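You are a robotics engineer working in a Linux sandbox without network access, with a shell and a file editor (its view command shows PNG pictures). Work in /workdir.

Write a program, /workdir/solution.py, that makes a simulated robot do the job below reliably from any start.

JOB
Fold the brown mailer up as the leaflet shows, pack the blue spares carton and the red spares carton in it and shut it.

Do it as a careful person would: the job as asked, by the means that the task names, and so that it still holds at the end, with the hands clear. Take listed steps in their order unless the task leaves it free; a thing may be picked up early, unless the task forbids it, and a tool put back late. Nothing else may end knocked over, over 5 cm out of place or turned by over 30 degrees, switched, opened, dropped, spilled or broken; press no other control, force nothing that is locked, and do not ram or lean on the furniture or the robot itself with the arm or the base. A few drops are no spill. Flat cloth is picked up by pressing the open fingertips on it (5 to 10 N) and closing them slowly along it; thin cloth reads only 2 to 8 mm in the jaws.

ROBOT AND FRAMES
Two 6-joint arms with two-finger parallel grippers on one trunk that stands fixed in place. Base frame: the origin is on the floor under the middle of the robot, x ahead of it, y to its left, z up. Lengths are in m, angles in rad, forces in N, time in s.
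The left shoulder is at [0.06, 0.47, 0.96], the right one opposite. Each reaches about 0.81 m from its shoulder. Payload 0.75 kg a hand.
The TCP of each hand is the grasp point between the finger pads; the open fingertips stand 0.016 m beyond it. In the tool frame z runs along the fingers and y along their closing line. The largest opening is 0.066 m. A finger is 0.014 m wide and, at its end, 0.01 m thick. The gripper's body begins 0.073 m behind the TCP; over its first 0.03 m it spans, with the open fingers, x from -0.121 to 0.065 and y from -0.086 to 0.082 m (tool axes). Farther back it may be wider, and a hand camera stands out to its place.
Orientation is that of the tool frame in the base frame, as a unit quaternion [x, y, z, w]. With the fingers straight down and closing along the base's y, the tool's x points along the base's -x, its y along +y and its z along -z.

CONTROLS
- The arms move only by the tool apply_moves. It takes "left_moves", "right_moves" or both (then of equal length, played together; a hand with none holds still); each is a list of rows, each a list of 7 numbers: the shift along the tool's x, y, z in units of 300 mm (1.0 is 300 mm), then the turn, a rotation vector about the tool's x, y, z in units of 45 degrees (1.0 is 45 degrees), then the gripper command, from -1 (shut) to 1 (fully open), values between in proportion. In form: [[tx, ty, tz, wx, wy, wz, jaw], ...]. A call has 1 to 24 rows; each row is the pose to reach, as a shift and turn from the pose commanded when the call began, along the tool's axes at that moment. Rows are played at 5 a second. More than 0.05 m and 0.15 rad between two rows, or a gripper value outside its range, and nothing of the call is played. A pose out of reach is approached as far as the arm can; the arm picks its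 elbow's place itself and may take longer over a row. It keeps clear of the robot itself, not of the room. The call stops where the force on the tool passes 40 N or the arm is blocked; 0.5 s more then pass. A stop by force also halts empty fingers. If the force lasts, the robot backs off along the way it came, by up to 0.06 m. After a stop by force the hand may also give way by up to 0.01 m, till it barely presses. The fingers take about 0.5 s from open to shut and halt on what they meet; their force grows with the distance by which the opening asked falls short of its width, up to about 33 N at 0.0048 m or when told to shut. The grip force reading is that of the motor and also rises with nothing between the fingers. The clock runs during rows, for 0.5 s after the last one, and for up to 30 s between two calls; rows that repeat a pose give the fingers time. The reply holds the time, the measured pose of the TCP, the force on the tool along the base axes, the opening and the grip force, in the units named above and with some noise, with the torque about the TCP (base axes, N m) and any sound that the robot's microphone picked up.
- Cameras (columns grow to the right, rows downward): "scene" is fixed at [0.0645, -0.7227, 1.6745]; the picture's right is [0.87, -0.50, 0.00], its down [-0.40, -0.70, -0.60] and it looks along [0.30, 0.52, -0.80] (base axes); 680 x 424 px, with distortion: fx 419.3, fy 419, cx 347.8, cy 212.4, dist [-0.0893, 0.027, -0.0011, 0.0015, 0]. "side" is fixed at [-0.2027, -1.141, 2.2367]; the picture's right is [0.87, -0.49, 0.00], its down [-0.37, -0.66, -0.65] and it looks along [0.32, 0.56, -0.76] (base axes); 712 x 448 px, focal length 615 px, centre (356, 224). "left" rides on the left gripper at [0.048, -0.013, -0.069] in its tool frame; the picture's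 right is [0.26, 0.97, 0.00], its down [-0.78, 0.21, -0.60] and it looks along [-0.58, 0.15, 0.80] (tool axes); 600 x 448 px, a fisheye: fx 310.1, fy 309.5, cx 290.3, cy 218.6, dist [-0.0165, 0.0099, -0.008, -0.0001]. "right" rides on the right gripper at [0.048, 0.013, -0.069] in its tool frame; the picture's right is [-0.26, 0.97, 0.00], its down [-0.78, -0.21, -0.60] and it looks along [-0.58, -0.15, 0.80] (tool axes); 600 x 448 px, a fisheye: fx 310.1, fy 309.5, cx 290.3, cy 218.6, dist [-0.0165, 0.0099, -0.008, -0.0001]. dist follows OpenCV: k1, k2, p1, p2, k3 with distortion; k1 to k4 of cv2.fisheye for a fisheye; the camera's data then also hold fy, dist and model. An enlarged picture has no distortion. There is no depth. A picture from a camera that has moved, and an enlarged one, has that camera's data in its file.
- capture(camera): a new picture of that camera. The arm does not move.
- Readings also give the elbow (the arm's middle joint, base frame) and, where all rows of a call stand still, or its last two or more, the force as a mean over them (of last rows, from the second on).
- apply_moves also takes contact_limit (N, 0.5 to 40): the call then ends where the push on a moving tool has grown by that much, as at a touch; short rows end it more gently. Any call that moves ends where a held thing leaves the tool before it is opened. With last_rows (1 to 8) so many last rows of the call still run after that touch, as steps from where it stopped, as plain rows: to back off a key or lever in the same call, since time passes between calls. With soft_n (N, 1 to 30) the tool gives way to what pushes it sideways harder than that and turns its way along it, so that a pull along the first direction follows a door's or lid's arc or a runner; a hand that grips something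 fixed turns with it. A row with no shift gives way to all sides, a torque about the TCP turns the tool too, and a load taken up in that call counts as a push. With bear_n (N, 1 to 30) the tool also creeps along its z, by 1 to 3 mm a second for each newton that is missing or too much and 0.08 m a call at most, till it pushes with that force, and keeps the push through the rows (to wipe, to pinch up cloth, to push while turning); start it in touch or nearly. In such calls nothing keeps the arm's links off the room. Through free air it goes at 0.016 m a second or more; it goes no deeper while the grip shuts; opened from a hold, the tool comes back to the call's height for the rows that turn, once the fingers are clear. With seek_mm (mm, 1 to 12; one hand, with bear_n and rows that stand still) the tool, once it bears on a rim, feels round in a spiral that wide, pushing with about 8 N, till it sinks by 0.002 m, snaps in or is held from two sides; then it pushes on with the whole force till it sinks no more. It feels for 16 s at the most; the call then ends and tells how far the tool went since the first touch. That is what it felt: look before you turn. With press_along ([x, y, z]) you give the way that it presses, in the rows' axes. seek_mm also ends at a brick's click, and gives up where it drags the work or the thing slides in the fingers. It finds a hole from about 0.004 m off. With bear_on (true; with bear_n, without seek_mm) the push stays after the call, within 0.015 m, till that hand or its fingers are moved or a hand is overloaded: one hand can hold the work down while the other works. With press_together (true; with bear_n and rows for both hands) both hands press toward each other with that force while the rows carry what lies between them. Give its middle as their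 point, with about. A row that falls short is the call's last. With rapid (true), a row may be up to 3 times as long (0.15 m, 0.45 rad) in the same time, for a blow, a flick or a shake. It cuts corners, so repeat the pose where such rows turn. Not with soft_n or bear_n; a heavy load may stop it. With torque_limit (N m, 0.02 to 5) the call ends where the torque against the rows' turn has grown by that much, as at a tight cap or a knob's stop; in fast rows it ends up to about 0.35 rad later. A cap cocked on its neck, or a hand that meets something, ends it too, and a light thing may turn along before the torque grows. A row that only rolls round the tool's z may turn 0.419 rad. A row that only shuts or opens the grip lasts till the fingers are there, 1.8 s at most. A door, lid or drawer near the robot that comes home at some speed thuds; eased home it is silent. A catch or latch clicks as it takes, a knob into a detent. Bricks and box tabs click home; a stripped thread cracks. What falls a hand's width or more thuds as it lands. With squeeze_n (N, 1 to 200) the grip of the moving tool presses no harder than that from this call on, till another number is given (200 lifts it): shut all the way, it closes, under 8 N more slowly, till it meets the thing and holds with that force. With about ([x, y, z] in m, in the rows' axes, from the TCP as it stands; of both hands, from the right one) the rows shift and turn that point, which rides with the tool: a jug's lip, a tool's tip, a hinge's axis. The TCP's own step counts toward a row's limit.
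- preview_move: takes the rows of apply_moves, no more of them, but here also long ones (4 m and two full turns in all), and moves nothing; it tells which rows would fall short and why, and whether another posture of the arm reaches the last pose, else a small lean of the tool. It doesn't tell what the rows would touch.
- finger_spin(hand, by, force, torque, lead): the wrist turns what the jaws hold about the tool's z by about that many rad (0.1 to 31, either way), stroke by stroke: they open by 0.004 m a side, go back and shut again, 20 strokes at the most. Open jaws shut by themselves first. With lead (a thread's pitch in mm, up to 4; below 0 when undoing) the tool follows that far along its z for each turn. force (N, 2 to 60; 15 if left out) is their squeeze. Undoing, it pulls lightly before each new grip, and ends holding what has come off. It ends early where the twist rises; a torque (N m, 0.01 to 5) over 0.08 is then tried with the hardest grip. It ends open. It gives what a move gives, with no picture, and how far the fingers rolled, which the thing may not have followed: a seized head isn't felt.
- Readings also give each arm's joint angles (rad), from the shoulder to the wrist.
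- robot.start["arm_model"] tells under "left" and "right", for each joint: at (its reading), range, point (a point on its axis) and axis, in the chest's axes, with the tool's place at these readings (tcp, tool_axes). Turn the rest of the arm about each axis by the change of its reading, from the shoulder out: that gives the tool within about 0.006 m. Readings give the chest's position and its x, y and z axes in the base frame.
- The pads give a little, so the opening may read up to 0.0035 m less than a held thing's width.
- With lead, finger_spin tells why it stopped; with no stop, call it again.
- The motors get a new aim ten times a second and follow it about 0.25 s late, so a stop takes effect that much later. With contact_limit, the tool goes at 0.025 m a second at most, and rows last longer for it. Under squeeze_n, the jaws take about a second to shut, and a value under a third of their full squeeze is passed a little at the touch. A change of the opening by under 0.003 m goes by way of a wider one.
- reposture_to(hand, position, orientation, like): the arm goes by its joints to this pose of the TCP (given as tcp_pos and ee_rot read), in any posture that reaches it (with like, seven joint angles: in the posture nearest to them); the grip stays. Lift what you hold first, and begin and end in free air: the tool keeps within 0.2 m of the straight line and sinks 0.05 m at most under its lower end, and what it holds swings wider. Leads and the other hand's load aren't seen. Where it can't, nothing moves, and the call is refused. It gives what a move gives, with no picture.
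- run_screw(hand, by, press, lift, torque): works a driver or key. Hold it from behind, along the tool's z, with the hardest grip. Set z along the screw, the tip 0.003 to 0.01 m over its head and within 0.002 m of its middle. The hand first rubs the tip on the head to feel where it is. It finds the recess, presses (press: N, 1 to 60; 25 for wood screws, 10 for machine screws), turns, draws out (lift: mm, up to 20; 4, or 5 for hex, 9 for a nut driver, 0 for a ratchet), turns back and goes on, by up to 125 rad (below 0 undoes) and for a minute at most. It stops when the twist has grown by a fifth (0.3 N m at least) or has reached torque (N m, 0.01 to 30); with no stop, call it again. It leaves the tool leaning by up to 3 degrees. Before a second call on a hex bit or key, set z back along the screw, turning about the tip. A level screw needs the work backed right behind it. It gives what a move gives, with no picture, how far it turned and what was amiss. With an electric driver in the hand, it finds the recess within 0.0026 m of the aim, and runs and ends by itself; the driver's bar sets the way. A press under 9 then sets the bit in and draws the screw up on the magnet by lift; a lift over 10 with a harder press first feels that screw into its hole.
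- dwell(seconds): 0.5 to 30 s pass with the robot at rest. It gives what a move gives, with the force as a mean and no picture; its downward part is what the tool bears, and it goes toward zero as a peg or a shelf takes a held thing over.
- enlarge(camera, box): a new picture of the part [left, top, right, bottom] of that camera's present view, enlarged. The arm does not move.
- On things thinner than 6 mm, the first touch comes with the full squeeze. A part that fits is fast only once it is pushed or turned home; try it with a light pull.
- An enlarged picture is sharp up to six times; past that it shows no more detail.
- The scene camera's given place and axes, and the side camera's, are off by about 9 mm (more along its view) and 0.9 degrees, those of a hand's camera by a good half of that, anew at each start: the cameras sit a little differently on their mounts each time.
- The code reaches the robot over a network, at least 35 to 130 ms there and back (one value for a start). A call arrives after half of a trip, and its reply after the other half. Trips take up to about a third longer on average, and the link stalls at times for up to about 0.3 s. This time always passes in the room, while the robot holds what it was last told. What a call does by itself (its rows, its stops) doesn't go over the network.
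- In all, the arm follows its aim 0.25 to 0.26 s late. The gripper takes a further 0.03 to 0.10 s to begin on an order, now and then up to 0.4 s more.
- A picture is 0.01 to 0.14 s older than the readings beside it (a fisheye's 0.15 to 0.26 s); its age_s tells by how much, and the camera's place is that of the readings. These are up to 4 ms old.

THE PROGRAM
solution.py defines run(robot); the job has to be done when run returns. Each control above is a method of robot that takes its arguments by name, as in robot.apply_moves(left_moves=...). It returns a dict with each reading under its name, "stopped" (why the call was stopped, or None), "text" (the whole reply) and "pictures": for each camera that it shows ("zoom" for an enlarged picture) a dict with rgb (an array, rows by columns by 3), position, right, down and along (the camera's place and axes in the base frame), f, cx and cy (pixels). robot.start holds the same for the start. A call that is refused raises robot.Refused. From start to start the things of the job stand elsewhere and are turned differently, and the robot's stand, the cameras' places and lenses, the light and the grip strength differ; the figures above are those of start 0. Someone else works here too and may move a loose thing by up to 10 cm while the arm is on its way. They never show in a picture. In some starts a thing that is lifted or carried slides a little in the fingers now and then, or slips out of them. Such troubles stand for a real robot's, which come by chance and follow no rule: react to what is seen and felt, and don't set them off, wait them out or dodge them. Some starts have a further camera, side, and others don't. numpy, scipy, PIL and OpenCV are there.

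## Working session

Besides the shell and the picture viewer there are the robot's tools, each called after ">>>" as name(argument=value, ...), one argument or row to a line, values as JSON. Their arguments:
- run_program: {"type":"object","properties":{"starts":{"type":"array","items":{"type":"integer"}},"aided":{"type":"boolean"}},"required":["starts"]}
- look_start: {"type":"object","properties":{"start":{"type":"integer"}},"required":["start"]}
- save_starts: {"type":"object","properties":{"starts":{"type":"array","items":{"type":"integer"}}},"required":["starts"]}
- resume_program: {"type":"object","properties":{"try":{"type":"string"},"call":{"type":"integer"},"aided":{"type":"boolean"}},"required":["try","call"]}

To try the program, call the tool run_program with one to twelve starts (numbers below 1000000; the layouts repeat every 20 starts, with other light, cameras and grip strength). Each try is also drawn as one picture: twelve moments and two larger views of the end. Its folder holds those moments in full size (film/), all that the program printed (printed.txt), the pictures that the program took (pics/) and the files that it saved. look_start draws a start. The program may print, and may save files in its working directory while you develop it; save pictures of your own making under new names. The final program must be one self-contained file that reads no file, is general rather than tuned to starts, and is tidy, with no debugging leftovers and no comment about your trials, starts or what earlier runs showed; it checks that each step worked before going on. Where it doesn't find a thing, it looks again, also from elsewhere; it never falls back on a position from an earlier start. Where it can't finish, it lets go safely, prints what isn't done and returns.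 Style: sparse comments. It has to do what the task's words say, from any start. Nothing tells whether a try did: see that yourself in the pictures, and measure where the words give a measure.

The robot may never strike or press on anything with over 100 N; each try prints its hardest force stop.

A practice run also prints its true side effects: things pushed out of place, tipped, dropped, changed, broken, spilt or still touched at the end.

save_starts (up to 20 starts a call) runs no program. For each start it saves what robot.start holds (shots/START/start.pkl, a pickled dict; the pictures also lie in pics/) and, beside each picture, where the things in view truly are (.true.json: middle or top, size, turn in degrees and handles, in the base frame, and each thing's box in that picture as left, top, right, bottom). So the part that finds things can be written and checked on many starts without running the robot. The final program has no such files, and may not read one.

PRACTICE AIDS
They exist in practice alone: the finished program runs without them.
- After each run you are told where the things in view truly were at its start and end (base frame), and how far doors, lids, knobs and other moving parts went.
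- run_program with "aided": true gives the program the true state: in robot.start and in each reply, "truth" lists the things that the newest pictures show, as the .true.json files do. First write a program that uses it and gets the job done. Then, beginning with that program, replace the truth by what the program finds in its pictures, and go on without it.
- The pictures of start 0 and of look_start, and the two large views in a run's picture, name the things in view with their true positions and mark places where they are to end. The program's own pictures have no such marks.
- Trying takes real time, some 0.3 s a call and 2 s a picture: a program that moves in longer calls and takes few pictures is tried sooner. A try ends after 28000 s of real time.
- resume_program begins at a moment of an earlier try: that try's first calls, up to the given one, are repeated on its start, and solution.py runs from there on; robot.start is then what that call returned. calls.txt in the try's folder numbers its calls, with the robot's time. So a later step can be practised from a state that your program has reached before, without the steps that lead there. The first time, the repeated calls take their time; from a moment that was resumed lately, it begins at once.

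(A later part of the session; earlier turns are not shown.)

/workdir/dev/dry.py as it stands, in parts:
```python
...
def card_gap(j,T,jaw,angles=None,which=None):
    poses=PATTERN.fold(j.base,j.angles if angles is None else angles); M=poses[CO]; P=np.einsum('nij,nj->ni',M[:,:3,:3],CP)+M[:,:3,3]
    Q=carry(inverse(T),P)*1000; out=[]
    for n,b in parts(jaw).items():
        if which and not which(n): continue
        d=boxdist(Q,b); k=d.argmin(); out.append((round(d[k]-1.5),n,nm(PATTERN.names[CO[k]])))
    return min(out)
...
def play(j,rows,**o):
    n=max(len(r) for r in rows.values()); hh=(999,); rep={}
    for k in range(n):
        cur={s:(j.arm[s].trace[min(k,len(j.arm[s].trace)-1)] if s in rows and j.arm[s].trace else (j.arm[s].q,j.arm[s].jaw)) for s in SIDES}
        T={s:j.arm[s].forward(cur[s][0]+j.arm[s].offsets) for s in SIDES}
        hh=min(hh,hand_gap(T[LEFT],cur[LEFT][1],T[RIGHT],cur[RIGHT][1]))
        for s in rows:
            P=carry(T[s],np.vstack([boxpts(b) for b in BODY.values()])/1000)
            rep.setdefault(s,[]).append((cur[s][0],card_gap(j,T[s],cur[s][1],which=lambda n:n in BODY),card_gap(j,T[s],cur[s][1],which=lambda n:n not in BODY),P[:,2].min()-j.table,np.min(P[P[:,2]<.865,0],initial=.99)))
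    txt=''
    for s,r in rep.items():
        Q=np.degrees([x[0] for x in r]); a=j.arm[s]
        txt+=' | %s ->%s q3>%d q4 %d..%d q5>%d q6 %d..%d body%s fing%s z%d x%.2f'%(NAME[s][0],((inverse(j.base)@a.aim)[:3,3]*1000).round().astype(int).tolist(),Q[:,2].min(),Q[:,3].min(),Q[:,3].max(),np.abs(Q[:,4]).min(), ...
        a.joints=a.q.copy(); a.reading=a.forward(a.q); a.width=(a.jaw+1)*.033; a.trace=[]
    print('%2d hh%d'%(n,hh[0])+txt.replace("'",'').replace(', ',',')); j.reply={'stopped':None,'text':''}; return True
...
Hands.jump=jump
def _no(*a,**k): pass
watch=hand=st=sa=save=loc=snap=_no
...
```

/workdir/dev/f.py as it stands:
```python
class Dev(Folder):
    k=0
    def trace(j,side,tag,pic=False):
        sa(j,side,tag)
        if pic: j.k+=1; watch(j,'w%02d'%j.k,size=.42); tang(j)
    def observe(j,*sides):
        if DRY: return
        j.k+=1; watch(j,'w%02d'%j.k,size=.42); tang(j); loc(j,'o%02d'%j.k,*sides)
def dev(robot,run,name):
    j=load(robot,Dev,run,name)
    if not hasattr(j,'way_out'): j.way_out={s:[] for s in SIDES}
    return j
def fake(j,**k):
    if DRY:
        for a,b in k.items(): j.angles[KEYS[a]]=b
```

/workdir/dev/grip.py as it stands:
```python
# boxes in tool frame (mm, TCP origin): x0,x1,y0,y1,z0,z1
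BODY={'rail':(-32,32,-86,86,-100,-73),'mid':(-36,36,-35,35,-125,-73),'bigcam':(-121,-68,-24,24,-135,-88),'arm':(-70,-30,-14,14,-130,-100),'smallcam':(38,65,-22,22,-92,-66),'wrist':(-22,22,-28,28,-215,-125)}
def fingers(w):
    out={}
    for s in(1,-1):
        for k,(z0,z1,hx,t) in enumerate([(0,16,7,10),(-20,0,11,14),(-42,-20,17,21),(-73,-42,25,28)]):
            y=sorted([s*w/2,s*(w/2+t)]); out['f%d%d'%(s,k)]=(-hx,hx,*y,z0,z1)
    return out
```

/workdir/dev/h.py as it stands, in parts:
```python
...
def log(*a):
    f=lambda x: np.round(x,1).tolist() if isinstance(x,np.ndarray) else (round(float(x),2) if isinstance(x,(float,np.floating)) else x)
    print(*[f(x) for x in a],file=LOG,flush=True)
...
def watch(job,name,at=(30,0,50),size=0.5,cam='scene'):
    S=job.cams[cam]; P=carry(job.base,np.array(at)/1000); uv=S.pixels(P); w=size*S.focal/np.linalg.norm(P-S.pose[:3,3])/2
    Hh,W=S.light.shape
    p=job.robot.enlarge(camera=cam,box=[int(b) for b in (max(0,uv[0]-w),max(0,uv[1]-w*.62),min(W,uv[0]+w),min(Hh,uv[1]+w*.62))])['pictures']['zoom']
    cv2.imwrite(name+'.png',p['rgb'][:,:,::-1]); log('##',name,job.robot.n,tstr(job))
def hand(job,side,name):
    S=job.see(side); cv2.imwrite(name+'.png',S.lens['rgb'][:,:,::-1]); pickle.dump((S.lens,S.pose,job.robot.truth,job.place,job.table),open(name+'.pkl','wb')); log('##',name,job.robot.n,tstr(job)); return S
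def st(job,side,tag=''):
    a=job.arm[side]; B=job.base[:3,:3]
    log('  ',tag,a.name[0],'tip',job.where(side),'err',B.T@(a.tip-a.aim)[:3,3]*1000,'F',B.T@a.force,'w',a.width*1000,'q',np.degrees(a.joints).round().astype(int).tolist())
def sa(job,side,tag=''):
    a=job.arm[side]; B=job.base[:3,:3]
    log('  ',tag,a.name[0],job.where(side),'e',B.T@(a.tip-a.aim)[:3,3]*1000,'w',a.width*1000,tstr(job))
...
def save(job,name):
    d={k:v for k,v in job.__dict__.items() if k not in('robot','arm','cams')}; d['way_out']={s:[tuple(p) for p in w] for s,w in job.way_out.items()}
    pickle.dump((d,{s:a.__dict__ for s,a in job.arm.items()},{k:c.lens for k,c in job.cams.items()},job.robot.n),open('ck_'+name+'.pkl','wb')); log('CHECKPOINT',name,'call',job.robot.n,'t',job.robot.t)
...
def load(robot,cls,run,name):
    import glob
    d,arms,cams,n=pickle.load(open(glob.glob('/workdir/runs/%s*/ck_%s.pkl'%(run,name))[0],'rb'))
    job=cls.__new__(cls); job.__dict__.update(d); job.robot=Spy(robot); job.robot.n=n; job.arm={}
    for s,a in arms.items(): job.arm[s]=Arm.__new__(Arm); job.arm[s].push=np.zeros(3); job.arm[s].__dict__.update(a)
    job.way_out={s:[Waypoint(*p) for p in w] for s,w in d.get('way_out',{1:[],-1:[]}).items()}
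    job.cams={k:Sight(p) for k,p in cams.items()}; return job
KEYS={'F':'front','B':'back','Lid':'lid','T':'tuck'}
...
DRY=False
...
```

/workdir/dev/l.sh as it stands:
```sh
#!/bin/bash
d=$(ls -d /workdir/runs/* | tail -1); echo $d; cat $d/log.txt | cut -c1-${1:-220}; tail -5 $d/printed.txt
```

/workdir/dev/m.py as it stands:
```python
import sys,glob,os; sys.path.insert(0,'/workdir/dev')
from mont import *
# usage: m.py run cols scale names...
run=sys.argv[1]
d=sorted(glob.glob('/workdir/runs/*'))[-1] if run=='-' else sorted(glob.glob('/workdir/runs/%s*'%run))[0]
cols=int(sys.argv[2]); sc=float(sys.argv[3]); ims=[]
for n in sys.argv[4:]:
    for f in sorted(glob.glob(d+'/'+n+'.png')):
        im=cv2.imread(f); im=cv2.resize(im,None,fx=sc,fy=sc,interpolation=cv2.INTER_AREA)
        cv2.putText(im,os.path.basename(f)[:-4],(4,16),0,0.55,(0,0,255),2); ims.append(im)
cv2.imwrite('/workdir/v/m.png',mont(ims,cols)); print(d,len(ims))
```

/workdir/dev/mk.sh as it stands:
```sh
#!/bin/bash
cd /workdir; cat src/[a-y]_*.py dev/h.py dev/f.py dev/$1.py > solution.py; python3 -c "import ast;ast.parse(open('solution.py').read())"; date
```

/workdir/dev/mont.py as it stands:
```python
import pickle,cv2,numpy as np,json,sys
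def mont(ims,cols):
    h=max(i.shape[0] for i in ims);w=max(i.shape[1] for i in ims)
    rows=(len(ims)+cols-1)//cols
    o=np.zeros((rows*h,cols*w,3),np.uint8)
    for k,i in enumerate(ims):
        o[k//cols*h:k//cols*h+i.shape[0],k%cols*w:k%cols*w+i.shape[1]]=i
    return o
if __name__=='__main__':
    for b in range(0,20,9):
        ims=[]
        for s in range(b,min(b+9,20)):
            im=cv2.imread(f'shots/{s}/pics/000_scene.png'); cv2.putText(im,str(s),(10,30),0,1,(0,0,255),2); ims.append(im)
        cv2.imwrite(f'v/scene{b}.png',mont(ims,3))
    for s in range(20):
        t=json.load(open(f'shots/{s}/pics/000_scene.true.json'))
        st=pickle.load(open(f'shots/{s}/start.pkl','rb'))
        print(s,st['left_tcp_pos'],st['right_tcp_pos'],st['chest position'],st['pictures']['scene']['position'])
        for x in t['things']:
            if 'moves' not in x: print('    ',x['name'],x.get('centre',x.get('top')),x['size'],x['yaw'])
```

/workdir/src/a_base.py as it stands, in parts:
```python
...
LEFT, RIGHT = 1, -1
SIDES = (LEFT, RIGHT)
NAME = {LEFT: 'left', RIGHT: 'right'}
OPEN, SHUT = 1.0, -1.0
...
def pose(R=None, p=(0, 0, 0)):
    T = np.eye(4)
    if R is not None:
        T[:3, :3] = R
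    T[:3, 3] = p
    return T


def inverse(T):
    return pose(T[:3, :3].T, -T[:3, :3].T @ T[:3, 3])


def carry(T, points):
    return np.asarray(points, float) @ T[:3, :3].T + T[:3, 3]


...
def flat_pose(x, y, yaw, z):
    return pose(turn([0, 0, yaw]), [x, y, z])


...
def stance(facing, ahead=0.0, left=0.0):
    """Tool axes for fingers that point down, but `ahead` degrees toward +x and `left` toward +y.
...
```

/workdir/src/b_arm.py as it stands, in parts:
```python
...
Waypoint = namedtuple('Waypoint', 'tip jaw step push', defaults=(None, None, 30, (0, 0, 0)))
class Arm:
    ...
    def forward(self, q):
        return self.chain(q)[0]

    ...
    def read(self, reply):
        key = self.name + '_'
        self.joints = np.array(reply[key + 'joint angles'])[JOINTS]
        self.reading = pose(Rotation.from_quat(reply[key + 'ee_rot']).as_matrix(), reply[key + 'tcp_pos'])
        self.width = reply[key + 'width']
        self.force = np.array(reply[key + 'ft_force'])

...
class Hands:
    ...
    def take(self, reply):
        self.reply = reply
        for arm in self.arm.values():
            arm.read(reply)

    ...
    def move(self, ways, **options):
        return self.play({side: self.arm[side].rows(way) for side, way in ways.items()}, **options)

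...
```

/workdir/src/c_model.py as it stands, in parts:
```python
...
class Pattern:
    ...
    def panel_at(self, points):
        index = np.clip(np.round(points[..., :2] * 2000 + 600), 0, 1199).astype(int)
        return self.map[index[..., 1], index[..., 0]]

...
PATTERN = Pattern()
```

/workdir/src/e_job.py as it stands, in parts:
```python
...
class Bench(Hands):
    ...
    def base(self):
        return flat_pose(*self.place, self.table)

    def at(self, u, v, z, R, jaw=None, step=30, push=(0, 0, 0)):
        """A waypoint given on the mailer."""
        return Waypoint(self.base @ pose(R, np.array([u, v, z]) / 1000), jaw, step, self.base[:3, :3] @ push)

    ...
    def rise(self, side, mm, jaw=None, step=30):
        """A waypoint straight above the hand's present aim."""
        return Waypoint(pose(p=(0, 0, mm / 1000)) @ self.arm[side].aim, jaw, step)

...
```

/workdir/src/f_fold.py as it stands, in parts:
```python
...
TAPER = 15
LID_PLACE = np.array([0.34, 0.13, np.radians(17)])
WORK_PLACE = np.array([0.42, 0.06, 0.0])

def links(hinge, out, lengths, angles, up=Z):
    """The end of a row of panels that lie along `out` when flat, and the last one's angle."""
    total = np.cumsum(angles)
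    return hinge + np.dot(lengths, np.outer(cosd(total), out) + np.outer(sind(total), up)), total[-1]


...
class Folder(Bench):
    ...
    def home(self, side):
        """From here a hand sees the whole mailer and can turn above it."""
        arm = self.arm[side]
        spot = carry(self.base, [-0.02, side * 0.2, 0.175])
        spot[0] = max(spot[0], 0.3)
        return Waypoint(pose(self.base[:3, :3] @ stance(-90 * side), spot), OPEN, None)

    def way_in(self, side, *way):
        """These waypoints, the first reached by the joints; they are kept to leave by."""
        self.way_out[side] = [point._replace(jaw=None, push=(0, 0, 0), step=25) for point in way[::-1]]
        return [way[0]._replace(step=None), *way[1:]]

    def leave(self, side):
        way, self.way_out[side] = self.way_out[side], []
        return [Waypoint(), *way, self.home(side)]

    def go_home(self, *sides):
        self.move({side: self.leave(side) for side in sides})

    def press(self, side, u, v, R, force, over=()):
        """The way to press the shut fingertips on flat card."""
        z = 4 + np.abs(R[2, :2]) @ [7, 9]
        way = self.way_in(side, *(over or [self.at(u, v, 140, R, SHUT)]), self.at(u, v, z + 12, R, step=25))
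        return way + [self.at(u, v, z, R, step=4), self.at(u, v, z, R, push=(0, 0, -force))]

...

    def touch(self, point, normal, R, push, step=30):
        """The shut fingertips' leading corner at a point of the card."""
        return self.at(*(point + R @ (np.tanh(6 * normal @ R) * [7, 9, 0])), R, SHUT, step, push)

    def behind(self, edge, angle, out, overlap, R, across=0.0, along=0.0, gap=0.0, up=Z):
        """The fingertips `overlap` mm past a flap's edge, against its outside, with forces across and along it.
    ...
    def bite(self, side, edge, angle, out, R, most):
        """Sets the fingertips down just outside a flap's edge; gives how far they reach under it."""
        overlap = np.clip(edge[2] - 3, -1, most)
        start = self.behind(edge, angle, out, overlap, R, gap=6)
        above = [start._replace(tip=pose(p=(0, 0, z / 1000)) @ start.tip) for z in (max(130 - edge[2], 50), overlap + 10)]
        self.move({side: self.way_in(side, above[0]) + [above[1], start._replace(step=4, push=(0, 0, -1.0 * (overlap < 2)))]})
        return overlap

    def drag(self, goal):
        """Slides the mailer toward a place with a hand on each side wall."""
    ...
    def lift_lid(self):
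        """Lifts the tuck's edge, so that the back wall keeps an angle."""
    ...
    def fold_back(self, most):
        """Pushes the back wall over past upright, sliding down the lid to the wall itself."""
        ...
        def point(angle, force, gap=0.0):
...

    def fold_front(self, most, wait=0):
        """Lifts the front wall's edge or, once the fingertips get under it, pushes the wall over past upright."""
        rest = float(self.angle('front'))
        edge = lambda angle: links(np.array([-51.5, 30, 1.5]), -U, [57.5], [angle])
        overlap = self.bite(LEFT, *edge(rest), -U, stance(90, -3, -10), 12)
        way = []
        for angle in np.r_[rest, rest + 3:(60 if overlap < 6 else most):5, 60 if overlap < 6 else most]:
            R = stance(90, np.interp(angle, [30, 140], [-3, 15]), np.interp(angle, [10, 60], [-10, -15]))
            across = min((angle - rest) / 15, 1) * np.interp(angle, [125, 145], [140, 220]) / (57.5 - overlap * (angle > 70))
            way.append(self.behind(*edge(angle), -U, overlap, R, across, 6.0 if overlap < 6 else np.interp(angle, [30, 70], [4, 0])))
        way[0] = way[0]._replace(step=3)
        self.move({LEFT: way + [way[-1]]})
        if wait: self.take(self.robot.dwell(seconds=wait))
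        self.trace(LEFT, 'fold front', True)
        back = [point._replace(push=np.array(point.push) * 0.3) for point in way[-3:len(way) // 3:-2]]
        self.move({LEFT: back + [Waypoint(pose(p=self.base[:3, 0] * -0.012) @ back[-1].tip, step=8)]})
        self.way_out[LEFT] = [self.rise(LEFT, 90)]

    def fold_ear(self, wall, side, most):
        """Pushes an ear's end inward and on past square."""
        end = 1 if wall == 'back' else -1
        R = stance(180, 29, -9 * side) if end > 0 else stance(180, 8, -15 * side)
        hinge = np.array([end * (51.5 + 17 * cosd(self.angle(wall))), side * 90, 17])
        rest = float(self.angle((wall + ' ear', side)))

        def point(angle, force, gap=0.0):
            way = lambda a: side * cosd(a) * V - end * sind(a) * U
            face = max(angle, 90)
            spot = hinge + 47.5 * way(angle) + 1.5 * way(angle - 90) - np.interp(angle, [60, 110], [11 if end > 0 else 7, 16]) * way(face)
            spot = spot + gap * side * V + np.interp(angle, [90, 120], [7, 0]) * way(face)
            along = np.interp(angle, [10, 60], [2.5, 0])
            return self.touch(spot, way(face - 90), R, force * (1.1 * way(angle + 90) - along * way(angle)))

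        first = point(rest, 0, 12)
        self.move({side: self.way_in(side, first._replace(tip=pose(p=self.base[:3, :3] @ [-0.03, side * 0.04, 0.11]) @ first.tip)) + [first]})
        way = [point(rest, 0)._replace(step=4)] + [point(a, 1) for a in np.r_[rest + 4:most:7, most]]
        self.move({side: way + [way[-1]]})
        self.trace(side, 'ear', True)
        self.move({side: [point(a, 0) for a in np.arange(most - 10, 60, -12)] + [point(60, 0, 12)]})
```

```bash
cd /workdir && cat > dev/t14.py <<'E'
import pickle,json,glob,sys
for f in 'a_base c_model d_sight'.split(): exec(open('/workdir/src/%s.py'%f).read())
L={}
for s in range(20):
    d={}
    for f in glob.glob('/workdir/shots/%d/pics/*.true.json'%s):
        T=json.load(open(f)); T=T if isinstance(T,list) else T.get('things',T)
        for t in T: d[t['name']]=t
    L[s]=d
def gap(pl,c,keep=lambda n:True):
    P=carry(flat_pose(*pl,0),PATTERN.points[[keep(PATTERN.names[o]) for o in PATTERN.owners]])
    q=carry(inverse(flat_pose(*c['centre'][:2],np.radians(c['yaw']),0)),P)[:,:2]
    inside=PATTERN.panel_at(carry(inverse(flat_pose(*pl,0)),[*c['centre'][:2],0]))
    if inside>=0 and keep(PATTERN.names[inside]): return -30
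    return int(1000*np.linalg.norm(np.maximum(np.abs(q)-np.array(c['size'][:2])/2,0),axis=1).min())
if __name__=='__main__':
  print(L[0]['blue spares carton'])
  print(sorted({k for s in L for k in L[s] if 'mailer' not in k}))
  for s in L: print(s,[ (np.array(L[s][n]['centre'][:2])*1000).round().astype(int).tolist()+[L[s][n]['yaw']] for n in('brown mailer','blue spares carton','red spares carton')])
  up=lambda n:(n if isinstance(n,str) else n[0]) not in('lid','tuck','wing','back','back ear')
  for pl,k in (((.34,.13,17),0),((.36,.13,20),0),((.355,.135,20),0),((.36,.14,22),0),((.35,.14,15),0),((.36,.05,0),1),((.37,.07,0),1),((.36,.09,0),1)):
    print(pl,[min(gap((*pl[:2],np.radians(pl[2])),L[s][n+' spares carton'],*([up] if k else [])) for n in('blue','red')) for s in L])
E
python3 dev/t14.py
```

```text
{'name': 'blue spares carton', 'centre': [0.54, -0.163, 0.748], 'size': [0.056, 0.04, 0.017], 'yaw': 89.0, 'tilt': 0, 'foot_top_z': [0.74, 0.757], 'box': [-2, 135, 35, 171]}
['blue spares carton', 'fifth rib', 'first rib', 'folded orange t-shirt', 'fourth rib', 'red spares carton', 'rib holder', 'second rib', 'seventh rib', 'sixth rib', 'spruce spar', 'third rib', 'wing jig']
0 [[394, 149, -70.0], [540, -163, 89.0], [564, -1, 158.0]]
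1 [[385, 196, -85.0], [545, -174, -113.0], [545, -29, 107.0]]
2 [[348, 133, -55.0], [419, -150, 30.0], [581, -140, 97.0]]
3 [[448, 164, -71.0], [406, -142, -35.0], [627, -76, 154.0]]
4 [[318, 90, -91.0], [460, -129, 98.0], [529, -168, -59.0]]
5 [[338, 92, -92.0], [583, -125, -164.0], [487, -104, 35.0]]
6 [[434, 153, 55.0], [379, -137, 68.0], [558, -118, -135.0]]
7 [[308, 64, -84.0], [460, -127, 41.0], [559, -122, -5.0]]
8 [[347, 131, -118.0], [654, 114, 162.0], [640, -74, 78.0]]
9 [[367, 92, -108.0], [489, -146, 97.0], [575, -145, 19.0]]
10 [[320, -4, -104.0], [668, -161, 6.0], [494, -201, 148.0]]
11 [[382, 70, -108.0], [423, -163, -91.0], [667, -187, 58.0]]
12 [[404, 206, -94.0], [524, -104, -101.0], [569, 0, 134.0]]
13 [[317, 32, -78.0], [610, -41, 20.0], [580, -141, -134.0]]
14 [[394, 75, 57.0], [564, -21, 117.0], [545, -152, 12.0]]
15 [[354, 132, -119.0], [460, -100, -68.0], [611, -92, -158.0]]
16 [[316, 60, -82.0], [680, -157, -30.0], [618, -53, 175.0]]
17 [[370, 8, 47.0], [591, -102, -75.0], [666, -180, 34.0]]
18 [[386, 131, -69.0], [570, -94, 69.0], [680, -167, 50.0]]
19 [[351, 15, -65.0], [625, -107, 157.0], [524, -144, -38.0]]
(0.34, 0.13, 17) [29, 55, 48, 30, 38, 41, 18, 39, 25, 62, 116, 55, 29, 92, 47, 13, 99, 120, 108, 88]
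(0.36, 0.13, 20) [34, 51, 42, 23, 28, 28, 24, 33, 12, 54, 108, 49, 32, 94, 49, 5, 101, 92, 82, 71]
(0.355, 0.135, 20) [39, 58, 48, 29, 34, 35, 27, 39, 19, 61, 115, 56, 38, 101, 56, 11, 108, 99, 89, 78]
(0.36, 0.14, 22) [51, 45, 53, 35, 39, 36, 37, 40, 25, 63, 117, 60, 42, 95, 60, 14, 111, 92, 81, 80]
(0.35, 0.14, 15) [30, 56, 54, 38, 43, 44, 26, 43, 15, 67, 122, 63, 29, 91, 47, 18, 99, 118, 107, 89]
(0.36, 0.05, 0) [113, 108, 0, -30, 23, 43, -30, 18, 204, 56, 70, 0, 89, 143, 110, 18, 178, 151, 129, 86]
(0.37, 0.07, 0) [104, 98, 0, -30, 18, 38, -30, 9, 194, 49, 72, 0, 82, 134, 100, 8, 168, 141, 123, 77]
(0.36, 0.09, 0) [115, 107, 10, 0, 29, 49, 0, 21, 207, 60, 91, 10, 93, 146, 112, 23, 178, 152, 135, 90]
```

```bash
cd /workdir && python3 - <<'E'
s=open('src/f_fold.py').read()
s=s.replace("WORK_PLACE = np.array([0.42, 0.06, 0.0])","WORK_PLACE = np.array([0.37, 0.06, 0.0])")
s=s.replace("LID_PLACE = np.array([0.34, 0.13, np.radians(17)])","LID_PLACE = np.array([0.355, 0.135, np.radians(20)])")
old=s[s.index("    def press("):s.index("    def touch(")]
new='''    def press(self, side, u, v, R, force, jaw=SHUT):
        """The way to press the fingertips on flat card."""
        z = 4 + np.abs(R[2, :2]) @ [7, 9]
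        way = self.way_in(side, self.at(u - 110 * R[0, 2], v - 110 * R[1, 2], 130, R, jaw), self.at(u, v, z + 12, R, step=25))
        return way + [self.at(u, v, z, R, step=4), self.at(u, v, z, R, push=(0, 0, -force))]

    def hold_side(self, side, force=15):
        return self.press(side, 0, side * 178, stance(90 * side, 0, -12 * side), force)

'''
s=s.replace(old,new)
old=s[s.index("    def fold_front("):s.index("    def fold_ear(")]
new='''    def fold_front(self, most, wait=0):
        """Lifts the front wall's edge or, once the fingertips get under it, pushes the wall over past upright."""
        rest = float(self.angle('front'))
        edge = lambda angle: links(np.array([-51.5, -50, 1.5]), -U, [57.5], [angle])
        overlap = self.bite(RIGHT, *edge(rest), -U, stance(0, -4, 6), 12)
        way = []
        for angle in np.r_[rest, rest + 3:(65 if overlap < 6 else most):5, 65 if overlap < 6 else most]:
            R = stance(0, np.interp(angle, [30, 140], [-4, 22]), np.interp(angle, [30, 100], [6, 14]))
            across = min((angle - rest) / 15, 1) * np.interp(angle, [125, 145], [140, 220]) / (57.5 - overlap * (angle > 70))
            way.append(self.behind(*edge(angle), -U, overlap, R, across, 6.0 if overlap < 6 else np.interp(angle, [30, 70], [4, 0])))
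        way[0] = way[0]._replace(step=3)
        self.move({RIGHT: way + [way[-1]]})
        if wait: self.take(self.robot.dwell(seconds=wait))
        self.trace(RIGHT, 'fold front', True)
        back = [point._replace(push=np.array(point.push) * 0.3) for point in way[-3:len(way) // 3:-2]]
        self.move({RIGHT: back + [Waypoint(pose(p=self.base[:3, 0] * -0.012) @ back[-1].tip, step=8)]})
        self.way_out[RIGHT] = [self.rise(RIGHT, 90)]

'''
s=s.replace(old,new)
open('src/f_fold.py','w').write(s)
s=open('dev/dry.py').read()
s=s.replace("def _no(","""def sweep(j,side,key,lo,hi):
    a=j.arm[side]; T=a.forward(a.q+a.offsets)
    print('   sweep',NAME[side],key,min((card_gap(j,T,a.jaw,{**j.angles,KEYS[key]:x},lambda n:n in BODY),x) for x in range(lo,hi+1,4)),min((card_gap(j,T,a.jaw,{**j.angles,KEYS[key]:x},lambda n:n not in BODY and not n.endswith('0')),x) for x in range(lo,hi+1,4)))
def _no(""").replace("P[:,2]<.865","P[:,2]<.85")
open('dev/dry.py','w').write(s)
open('dev/h.py','a').write("def sweep(*a): pass\n")
E
cat > dev/x2.py <<'E'
def run(robot):
    j=dev(robot,'013','flat')
    j.move({s:[j.home(s)] for s in SIDES})
    j.drag(LID_PLACE); j.observe(*SIDES); log(j.place*[1000,1000,57.3])
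    j.move({LEFT:j.press(LEFT,58,0,stance(90,0,-20),20,OPEN)}); j.observe(RIGHT); save(j,'held'); sweep(j,LEFT,'F',0,142)
    for k in range(2):
        j.fold_front(146); j.go_home(RIGHT); fake(j,F=(23,76)[k]); j.observe(RIGHT)
    save(j,'front0')
    for wait in (0,25)[:2-DRY]:
        j.fold_front(146,wait*(not DRY)); j.go_home(RIGHT); j.observe(RIGHT)
    j.go_home(LEFT); j.observe(*SIDES); save(j,'front')
    j.move({RIGHT:j.press(RIGHT,0,-15,stance(90,3,24),15)}); j.observe(LEFT)
    for k in range(3):
        j.lift_lid(); j.go_home(LEFT); fake(j,B=(3,21,21)[k],Lid=3); j.observe(LEFT)
        if j.angle('back')>14: break
    j.move({RIGHT:j.leave(RIGHT)[:-1]+j.hold_side(RIGHT)}); j.observe(LEFT);sweep(j,RIGHT,'B',0,142)
    j.fold_back(146); j.go_home(LEFT,RIGHT); fake(j,B=70); j.observe(*SIDES); save(j,'back')
E
dev/mk.sh x2; python3 dev/dry.py | cut -c1-260
```

```text
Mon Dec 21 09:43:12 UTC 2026
 7 hh141 | l ->[7,190,175] q3>115 q4 0..11 q5>40 q6 -31..-18 body(181,smallcam,l.inner) fing(102,f10,l.inner) z173 x0.99 | r ->[-20,-200,175] q3>74 q4 0..2 q5>50 q6 -63..-40 body(182,smallcam,r.front ear) fing(103,f10,r.front ear) z179 x0.99
37 hh148 | l ->[0,178,5] q3>116 q4 0..17 q5>20 q6 -24..139 body(83,mid,l.inner) fing(1,f-10,l.inner) z82 x0.20 | r ->[0,-178,5] q3>74 q4 0..14 q5>50 q6 -57..105 body(83,mid,r.inner) fing(1,f-10,r.inner) z82 x0.33
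 8 hh262 | l ->[21,244,5] q3>133 q4 17..26 q5>17 q6 110..130 body(84,mid,l.inner) fing(1,f-10,l.inner) z82 x0.20 | r ->[20,-112,5] q3>64 q4 13..14 q5>51 q6 104..112 body(82,mid,r.inner) fing(1,f-10,r.inner) z82 x0.33
37 hh146 | l ->[10,189,175] q3>124 q4 0..26 q5>17 q6 -41..128 body(84,mid,l.inner) fing(1,f-10,l.inner) z83 x0.20 | r ->[-20,-200,175] q3>54 q4 0..13 q5>57 q6 -58..116 body(83,mid,r.inner) fing(1,f-10,r.inner) z82 x0.33
   # [355.         135.          20.00147323]
39 hh100 | l ->[58,0,6] q3>106 q4 0..24 q5>27 q6 -35..128 body(61,bigcam,l.outer) fing(1,f-10,back) z63 x0.30
   sweep left F ((22, 'rail', 'front'), 104) ((10, 'f12', 'front'), 140)
21 hh29 | r ->[-122,-48,2] q3>55 q4 0..8 q5>62 q6 -50..47 body(76,rail,r.front ear) fing(4,f-10,front) z78 x0.20
19 hh19 | r ->[-84,-48,54] q3>57 q4 5..8 q5>58 q6 44..44 body(76,rail,r.front ear) fing(-2,f-10,front) z78 x0.20
 7 hh19 | r ->[-122,-48,29] q3>57 q4 5..8 q5>59 q6 44..45 body(103,rail,r.front ear) fing(24,f-10,front) z105 x0.29
18 hh30 | r ->[-20,-200,175] q3>54 q4 0..8 q5>65 q6 -58..46 body(103,rail,r.front ear) fing(25,f-10,front) z105 x0.29
23 hh30 | r ->[-122,-48,12] q3>55 q4 0..8 q5>63 q6 -50..46 body(69,rail,r.front ear) fing(4,f-11,front) z89 x0.20
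28 hh10 | r ->[-21,-42,28] q3>59 q4 -8..8 q5>36 q6 44..52 body(47,smallcam,front) fing(-3,f-10,front) z72 x0.20
11 hh13 | r ->[-97,-48,41] q3>64 q4 -7..5 q5>37 q6 44..51 body(51,smallcam,front) fing(14,f-10,front) z75 x0.25
18 hh39 | r ->[-20,-200,175] q3>54 q4 0..5 q5>54 q6 -58..46 body(94,rail,r.front ear) fing(14,f-10,front) z111 x0.99
22 hh17 | r ->[-84,-48,46] q3>41 q4 0..7 q5>74 q6 -50..45 body(71,mid,front) fing(5,f-11,front) z123 x0.99
19 hh10 | r ->[-21,-42,28] q3>54 q4 -8..6 q5>36 q6 43..51 body(30,smallcam,front) fing(-6,f-10,front) z72 x0.25
 7 hh12 | r ->[-57,-45,44] q3>67 q4 -7..0 q5>36 q6 45..51 body(33,smallcam,front) fing(-4,f-10,front) z74 x0.24
18 hh36 | r ->[-20,-200,175] q3>54 q4 0..0 q5>42 q6 -58..47 body(61,rail,r.front ear) fing(-4,f-10,front) z99 x0.24
37 hh100 | l ->[10,189,175] q3>106 q4 0..24 q5>27 q6 -41..128 body(42,rail,front) fing(1,f-10,back) z63 x0.30Traceback (most recent call last):
  File "/workdir/dev/dry.py", line 60, in <module>
    if __name__=='__main__': run(Fake())
                             ~~~^^^^^^^^
  File "<string>", line 957, in run
  File "<string>", line 268, in move
  File "<string>", line 229, in rows
Failed: a pose is out of reach of the right arm
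```

```bash
cd /workdir && cat > dev/x2.py <<'E'
def run(robot):
    j=dev(robot,'013','flat')
    j.move({s:[j.home(s)] for s in SIDES})
    j.drag(LID_PLACE); j.observe(*SIDES); log(j.place*[1000,1000,57.3])
    j.move({RIGHT:j.press(RIGHT,-5,-5,stance(43,18,17),20)}); j.observe(LEFT)
    for k in range(3):
        j.lift_lid(); j.go_home(LEFT); fake(j,B=(3,21,21)[k],Lid=3); j.observe(LEFT)
        if j.angle('back')>14: break
    j.go_home(RIGHT); save(j,'lift')
    j.move({LEFT:j.press(LEFT,33,-5,stance(90,-8,-22),20)}); j.observe(RIGHT); save(j,'held'); sweep(j,LEFT,'F',0,142)
    for k in range(2):
        j.fold_front(146); j.go_home(RIGHT); fake(j,F=(23,76)[k]); j.observe(RIGHT)
    save(j,'front0')
    for wait in (0,25)[:2-DRY]:
        j.fold_front(146,wait*(not DRY)); j.go_home(RIGHT); j.observe(RIGHT)
    j.move({RIGHT:j.hold_side(RIGHT),LEFT:j.leave(LEFT)}); j.observe(LEFT); save(j,'front'); sweep(j,RIGHT,'B',0,142)
    j.fold_back(146); j.go_home(LEFT,RIGHT); fake(j,B=70); j.observe(*SIDES); save(j,'back')
E
dev/mk.sh x2; python3 dev/dry.py | cut -c1-260 | tail -n +6
```

```text
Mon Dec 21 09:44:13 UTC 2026
20 hh42 | r ->[-5,-5,7] q3>47 q4 0..0 q5>45 q6 -50..3 body(51,smallcam,front) fing(1,f-10,base) z54 x0.24
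18 hh86 | l ->[276,44,1] q3>44 q4 0..2 q5>67 q6 -55..-42 body(79,smallcam,tuck) fing(3,f-10,tuck) z79 x0.51
16 hh94 | l ->[220,44,136] q3>53 q4 2..2 q5>68 q6 -55..-51 body(78,smallcam,tuck) fing(-2,f-10,tuck) z79 x0.50
 7 hh101 | l ->[283,44,53] q3>47 q4 2..2 q5>72 q6 -55..-52 body(130,smallcam,tuck) fing(50,f-10,tuck) z131 x0.99
15 hh71 | l ->[10,189,175] q3>39 q4 0..2 q5>65 q6 -55..-41 body(131,smallcam,tuck) fing(51,f-10,tuck) z131 x0.99
21 hh85 | l ->[280,44,2] q3>44 q4 0..2 q5>67 q6 -55..-42 body(63,smallcam,tuck) fing(4,f-11,tuck) z80 x0.51
24 hh64 | l ->[124,44,180] q3>51 q4 2..20 q5>68 q6 -59..-54 body(62,smallcam,tuck) fing(-2,f-11,tuck) z80 x0.50
10 hh80 | l ->[263,44,88] q3>50 q4 8..20 q5>76 q6 -59..-57 body(144,smallcam,tuck) fing(65,f10,tuck) z160 x0.99
15 hh71 | l ->[10,189,175] q3>39 q4 0..8 q5>65 q6 -57..-41 body(146,smallcam,tuck) fing(65,f10,tuck) z160 x0.99
18 hh42 | r ->[-20,-200,175] q3>47 q4 0..0 q5>45 q6 -58..3 body(51,smallcam,front) fing(1,f-10,base) z54 x0.24
39 hh103 | l ->[33,-5,8] q3>106 q4 0..36 q5>33 q6 -35..120 body(29,rail,lid) fing(1,f-10,base) z56 x0.30
   sweep left F ((29, 'rail', 'lid'), 0) ((14, 'f-11', 'back'), 0)
21 hh17 | r ->[-122,-48,2] q3>55 q4 0..8 q5>62 q6 -50..47 body(76,rail,r.front ear) fing(4,f-10,front) z78 x0.20
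19 hh10 | r ->[-84,-48,54] q3>57 q4 5..8 q5>58 q6 44..44 body(76,rail,r.front ear) fing(-2,f-10,front) z78 x0.20
 7 hh10 | r ->[-122,-48,29] q3>57 q4 5..8 q5>59 q6 44..45 body(103,rail,r.front ear) fing(24,f-10,front) z105 x0.29
18 hh21 | r ->[-20,-200,175] q3>54 q4 0..8 q5>65 q6 -58..46 body(103,rail,r.front ear) fing(25,f-10,front) z105 x0.29
23 hh18 | r ->[-122,-48,12] q3>55 q4 0..8 q5>63 q6 -50..46 body(69,rail,r.front ear) fing(4,f-11,front) z89 x0.20
28 hh-3 | r ->[-21,-42,28] q3>59 q4 -8..8 q5>36 q6 44..52 body(47,smallcam,front) fing(-3,f-10,front) z72 x0.20
11 hh0 | r ->[-97,-48,41] q3>64 q4 -7..5 q5>37 q6 44..51 body(51,smallcam,front) fing(14,f-10,front) z75 x0.25
18 hh32 | r ->[-20,-200,175] q3>54 q4 0..5 q5>54 q6 -58..46 body(94,rail,r.front ear) fing(14,f-10,front) z111 x0.99
22 hh10 | r ->[-84,-48,46] q3>41 q4 0..7 q5>74 q6 -50..45 body(71,mid,front) fing(5,f-11,front) z123 x0.99
19 hh-3 | r ->[-21,-42,28] q3>54 q4 -8..6 q5>36 q6 43..51 body(30,smallcam,front) fing(-6,f-10,front) z72 x0.25
 7 hh-1 | r ->[-57,-45,44] q3>67 q4 -7..0 q5>36 q6 45..51 body(33,smallcam,front) fing(-4,f-10,front) z74 x0.24
18 hh22 | r ->[-20,-200,175] q3>54 q4 0..0 q5>42 q6 -58..47 body(61,rail,r.front ear) fing(-4,f-10,front) z99 x0.24
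38 hh127 | r ->[0,-178,5] q3>55 q4 0..13 q5>57 q6 -51..113 body(63,smallcam,r.front ear) fing(1,f-10,r.inner) z82 x0.33 | l ->[10,189,175] q3>106 q4 0..36 q5>33 q6 -41..120 body(29,rail,lid) fing(1,f-10,base) z56 x0.30
   sweep right B ((-2, 'smallcam', 'r.wing'), 124) ((16, 'f-11', 'r.inner'), 0)
17 hh190 | l ->[274,-3,52] q3>37 q4 0..9 q5>67 q6 -36..35 body(43,rail,tuck) fing(11,f12,tuck) z121 x0.99
28 hh58 | l ->[19,-6,30] q3>50 q4 10..23 q5>48 q6 33..49 body(43,rail,tuck) fing(-6,f-10,tuck) z102 x0.32
13 hh59 | l ->[145,-1,157] q3>55 q4 15..23 q5>51 q6 39..46 body(46,bigcam,lid) fing(28,f10,base) z103 x0.36
36 hh146 | l ->[10,189,175] q3>45 q4 0..20 q5>65 q6 -41..43 body(133,bigcam,tuck) fing(100,f10,lid) z209 x0.99 | r ->[-20,-200,175] q3>54 q4 0..13 q5>57 q6 -58..113 body(63,smallcam,r.front ear) fing(1,f-10,r.inner) z82 x0.33
```

```bash
cd /workdir && python3 - <<'E'
s=open('src/f_fold.py').read()
s=s.replace("np.array([-51.5, -50, 1.5]), -U","np.array([-51.5, -48 if rest < 9 else -66, 1.5]), -U")
s=s.replace("self.press(side, 0, side * 178, stance(90 * side, 0, -12 * side), force)","self.press(side, 0, side * 184, stance(90 * side, 0, -14 * side), force)")
open('src/f_fold.py','w').write(s)
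E
dev/mk.sh x2; python3 dev/dry.py | cut -c1-160 | grep -E "hh-|hh[0-9] |sweep"
```

```text
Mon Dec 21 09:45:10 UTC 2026
   sweep left F ((29, 'rail', 'lid'), 0) ((14, 'f-11', 'back'), 0)
19 hh9 | r ->[-84,-46,54] q3>57 q4 5..8 q5>58 q6 44..44 body(76,rail,r.front ear) fing(-2,f-10,front) z78 x0.20
 7 hh9 | r ->[-122,-46,29] q3>57 q4 5..8 q5>59 q6 44..45 body(103,rail,r.front ear) fing(24,f-10,front) z105 x0.28
28 hh7 | r ->[-21,-58,28] q3>64 q4 -7..8 q5>34 q6 42..50 body(48,smallcam,front) fing(-3,f-10,front) z72 x0.21
11 hh7 | r ->[-97,-64,41] q3>69 q4 -6..5 q5>34 q6 42..50 body(52,smallcam,front) fing(14,f-10,front) z75 x0.26
19 hh7 | r ->[-21,-58,28] q3>59 q4 -7..7 q5>34 q6 42..50 body(31,smallcam,front) fing(-6,f-10,front) z72 x0.26
 7 hh7 | r ->[-57,-61,44] q3>71 q4 -7..0 q5>34 q6 44..50 body(34,smallcam,front) fing(-4,f-10,front) z74 x0.25
   sweep right B ((8, 'smallcam', 'r.wing'), 104) ((16, 'f-11', 'r.inner'), 0)
```

>>> resume_program(
  try="013_start19",
  call=37,
  aided=true,
)

```text
start 19: the program ran to its end; ended at 258 s after 73 calls; force stops 0; side effects: none; picture: runs/028_start19/film.png
truly, at the start (base frame, m): brown mailer middle [0.351, 0.015, 0.741], turned -65.0 degrees; blue spares carton middle [0.625, -0.107, 0.748], turned 157.0 degrees; brown mailer inside top [0.354, 0.017, 0.743], turned -65.0 degrees; red spares carton middle [0.524, -0.144, 0.748], turned -38.0 degrees; brown mailer right inner wall middle [0.429, -0.154, 0.741], turned to -0.0 degrees (shut 90.0, open 0.0); brown mailer right wall top middle [0.416, -0.126, 0.741], turned to -0.0 degrees (shut 90.0, open 0.0); brown mailer right outer wall middle [0.402, -0.096, 0.741], turned to -0.0 degrees (shut 90.0, open 0.0); brown mailer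 right front ear middle [0.326, -0.12, 0.741], turned to -0.0 degrees (shut 90.0, open 0.0); fifth rib middle [0.459, -0.373, 0.762], turned 0.0 degrees; third rib middle [0.491, -0.369, 0.762], turned 0.0 degrees; brown mailer left outer wall middle [0.3, 0.126, 0.741], turned to -0.0 degrees (shut 90.0, open 0.0); brown mailer right back ear middle [0.47, -0.054, 0.741], turned to 0.0 degrees (shut 90.0, open 0.0); brown mailer left wall top middle [0.286, 0.156, 0.741], turned to -0.0 degrees (shut 90.0, open 0.0); brown mailer left back ear middle [0.376, 0.15, 0.741], turned to 0.0 degrees (shut 90.0, open 0.0); brown mailer left inner wall middle [0.273, 0.184, 0.741], turned to -0.0 degrees (shut 90.0, open 0.0); seventh rib middle [0.523, -0.377, 0.762], turned 0.0 degrees
truly, at the end (base frame, m): brown mailer middle [0.354, 0.124, 0.742], turned -66.0 degrees; blue spares carton middle [0.625, -0.107, 0.748], turned 157.0 degrees; brown mailer inside top [0.357, 0.125, 0.743], turned -66.0 degrees; red spares carton middle [0.524, -0.144, 0.748], turned -38.0 degrees; brown mailer left lid wing middle [0.378, 0.247, 0.847], turned to 0.1 degrees (shut 90.0, open 0.0); brown mailer right lid wing middle [0.462, 0.059, 0.847], turned to 0.1 degrees (shut 90.0, open 0.0); brown mailer left back ear middle [0.363, 0.251, 0.768], turned to -0.9 degrees (shut 90.0, open 0.0); brown mailer left inner wall middle [0.278, 0.294, 0.742], turned to 0.0 degrees (shut 90.0, open 0.0); brown mailer left wall top middle [0.291, 0.265, 0.742], turned to 0.0 degrees (shut 90.0, open 0.0); brown mailer right inner wall middle [0.429, -0.047, 0.742], turned to 0.4 degrees (shut 90.0, open 0.0); brown mailer right wall top middle [0.416, -0.018, 0.742], turned to 0.1 degrees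 (shut 90.0, open 0.0); brown mailer tuck flap middle [0.427, 0.156, 0.922], turned to 0.7 degrees (shut 90.0, open 0.0); brown mailer left outer wall middle [0.304, 0.236, 0.742], turned to 0.2 degrees (shut 90.0, open 0.0); brown mailer right back ear middle [0.453, 0.045, 0.768], turned to -0.9 degrees (shut 90.0, open 0.0); brown mailer right outer wall middle [0.403, 0.012, 0.742], turned to -0.1 degrees (shut 90.0, open 0.0); brown mailer lid middle [0.42, 0.153, 0.847], turned to 10.1 degrees (shut 90.0, open 0.0)
truly, parts that move: brown mailer right inner wall turns from 90 (shut) to 0 (open) degrees: -0 at the start, -0 to 0.6 on the way, 0.4 at the end; brown mailer right wall top turns from 90 (shut) to 0 (open) degrees: -0 at the start, -0.5 to 0.1 on the way, 0.1 at the end; brown mailer right outer wall turns from 90 (shut) to 0 (open) degrees: -0 at the start, -0.9 to 0.3 on the way, -0.1 at the end; brown mailer right front ear turns from 90 (shut) to 0 (open) degrees: -0 at the start, -0 to -0 on the way, 0 at the end; brown mailer left outer wall turns from 90 (shut) to 0 (open) degrees: -0 at the start, -0 to 0.2 on the way, 0.2 at the end; brown mailer right back ear turns from 90 (shut) to 0 (open) degrees: 0 at the start, -7.4 to 0 on the way, -0.9 at the end; brown mailer left wall top turns from 90 (shut) to 0 (open) degrees: -0 at the start, -0 to -0 on the way, 0 at the end; brown mailer left back ear turns from 90 (shut) to 0 (open) degrees: 0 at the start, -7.4 to 0.1 on the way, -0.9 at the end
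```

```bash
cd /workdir && dev/l.sh | grep -v '^## w'; python3 dev/m.py - 5 0.4 'w*'
```

```text
/workdir/runs/028_start19
## o01 46 moved [1.0, -12.2, 0.2] [(300, 309), (308, 319)]   | box err -4 2 0.8 tilt 0
[356.0, 122.8, 20.2]
## o02 49 moved [0.6, -0.3, 0.0] [(235, 244)]   | box err -5 3 0.8 tilt 0
   lift lid l [208.2, 35.6, 133.5] e [-11.6, -8.8, -2.8] w 0.0 Lid=5  | box err -5 3 0.8 tilt 0
## o03 55 moved [-2.0, 2.2, 0.1] [(226, 239)] Lid=5  | box err -3 0 0.7 tilt 0
   lift lid l [116.6, 41.9, 185.8] e [-2.6, -1.6, -1.2] w 0.0 B=56 Lid=24 T=4  | box err -3 0 0.7 tilt 0
## o04 62 moved [-0.2, 0.2, 0.1] [(206, 221)] B=23 Lid=10  | box err -2 0 0.7 tilt 0
CHECKPOINT lift call 63 t 125.4
## o05 67 moved [2.1, -1.7, -0.1] [(191, 210)] B=22 Lid=9  | box err -3 2 0.8 tilt 0
CHECKPOINT held call 67 t 134.6
   fold front r [-66.4, -65.2, 47.9] e [17.6, -19.3, -5.9] w 0.0 B=22 Lid=9  | box err -3 2 0.8 tilt 0
## o07 74 moved [-0.8, -0.3, 1.0] [(189, 211)] B=22 Lid=9  | box err -3 2 -0.2 tilt 0
   fold front r [-67.9, -64.2, 48.6] e [16.1, -18.2, -5.2] w 0.0 B=22 Lid=9  | box err -2 2 0.8 tilt 0
## o09 81 moved [2.9, -0.5, 0.0] [(187, 207)] B=22 Lid=9  | box err -4 3 0.8 tilt 0
CHECKPOINT front0 call 81 t 167.1
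   fold front r [-68.3, -65.1, 48.5] e [15.7, -19.2, -5.3] w 0.0 B=22 Lid=9  | box err -3 2 0.8 tilt 0
## o11 88 moved [0.7, -0.2, 0.6] [(192, 210)] B=22 Lid=9  | box err -4 2 0.1 tilt 0
   fold front r [-67.3, -65.3, 52.4] e [16.7, -19.4, -1.4] w 0.1 B=22 Lid=9  | box err -3 2 1.1 tilt 0
## o13 96 moved [-1.0, -0.1, 1.0] [(189, 212)] B=22 Lid=9  | box err -2 2 0.1 tilt 0
## o14 100 moved [2.1, 0.9, -0.7] [(281, 297)] B=22  | box err -4 1 0.9 tilt 0
CHECKPOINT front call 100 t 235.0
   fold back l [14.9, -6.7, 38.7] e [-4.2, -1.2, 8.8] w 0.1 B=141 Lid=11 lBE=-7 rBE=-7  | box err -4 1 0.9 tilt 0
## o16 110 moved [-3.0, -1.2, 1.2] [(103, 318), (139, 359)] Lid=10  | box err -3 2 0.7 tilt 0
CHECKPOINT back call 110 t 258.1
/workdir/runs/028_start19 16
```

View /workdir/v/m.png

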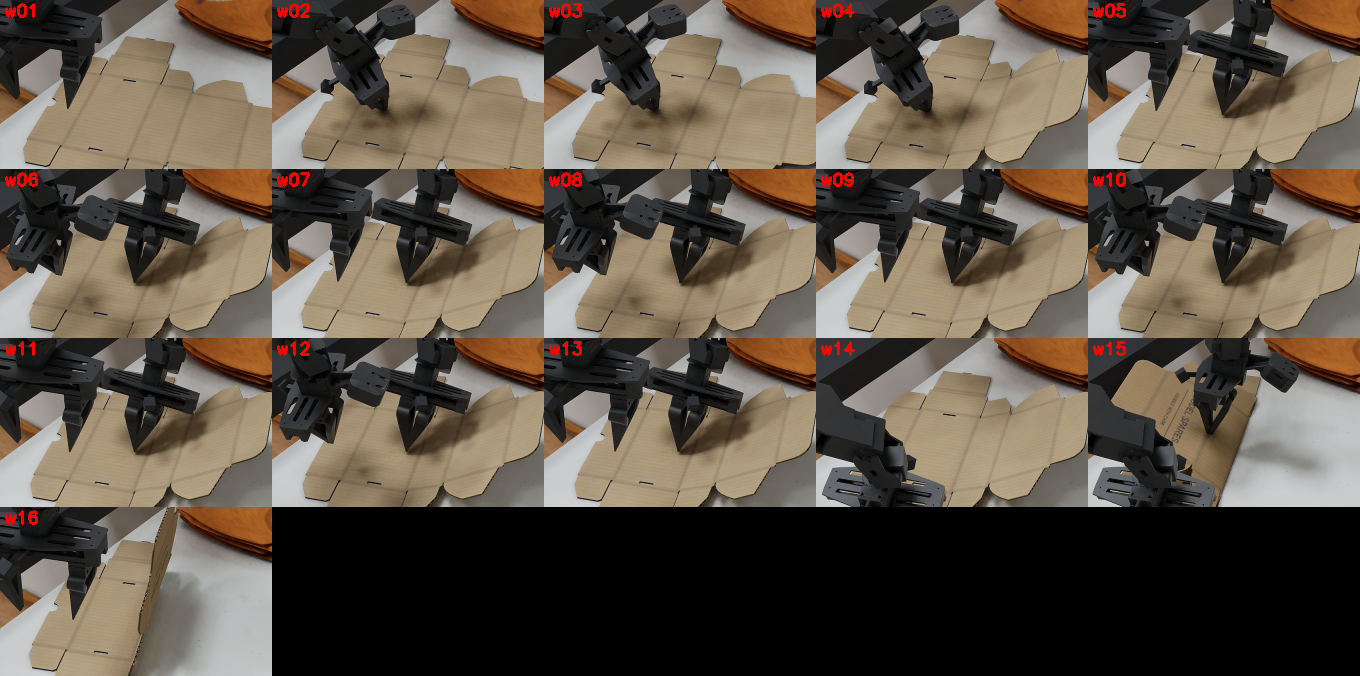

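```bash
cd /workdir && cat > dev/x3.py <<'E'
def run(robot):
    j=dev(robot,'028','held')
    edge = lambda angle: links(np.array([-51.5, -48, 1.5]), -U, [57.5], [angle])
    R=stance(0,-4,6)
    ov=j.bite(RIGHT,*edge(0),-U,R,12); sa(j,RIGHT,'bite'); watch(j,'w0',(-109,-48,5),.09); hand(j,RIGHT,'h0')
    for k,(a,ac,al) in enumerate(((0,0,0),(0,0,2),(0,0,4),(0,0,6),(3,.5,6),(8,1.3,6),(13,2.1,6),(18,2.4,6))):
        j.move({RIGHT:[j.behind(*edge(a),-U,ov,R,ac,al)._replace(step=3)]}); st(j,RIGHT,str((a,ac,al))); watch(j,'w%d'%(k+1),(-109,-48,5),.09)
E
dev/mk.sh x3
```

```text
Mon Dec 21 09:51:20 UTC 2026
```

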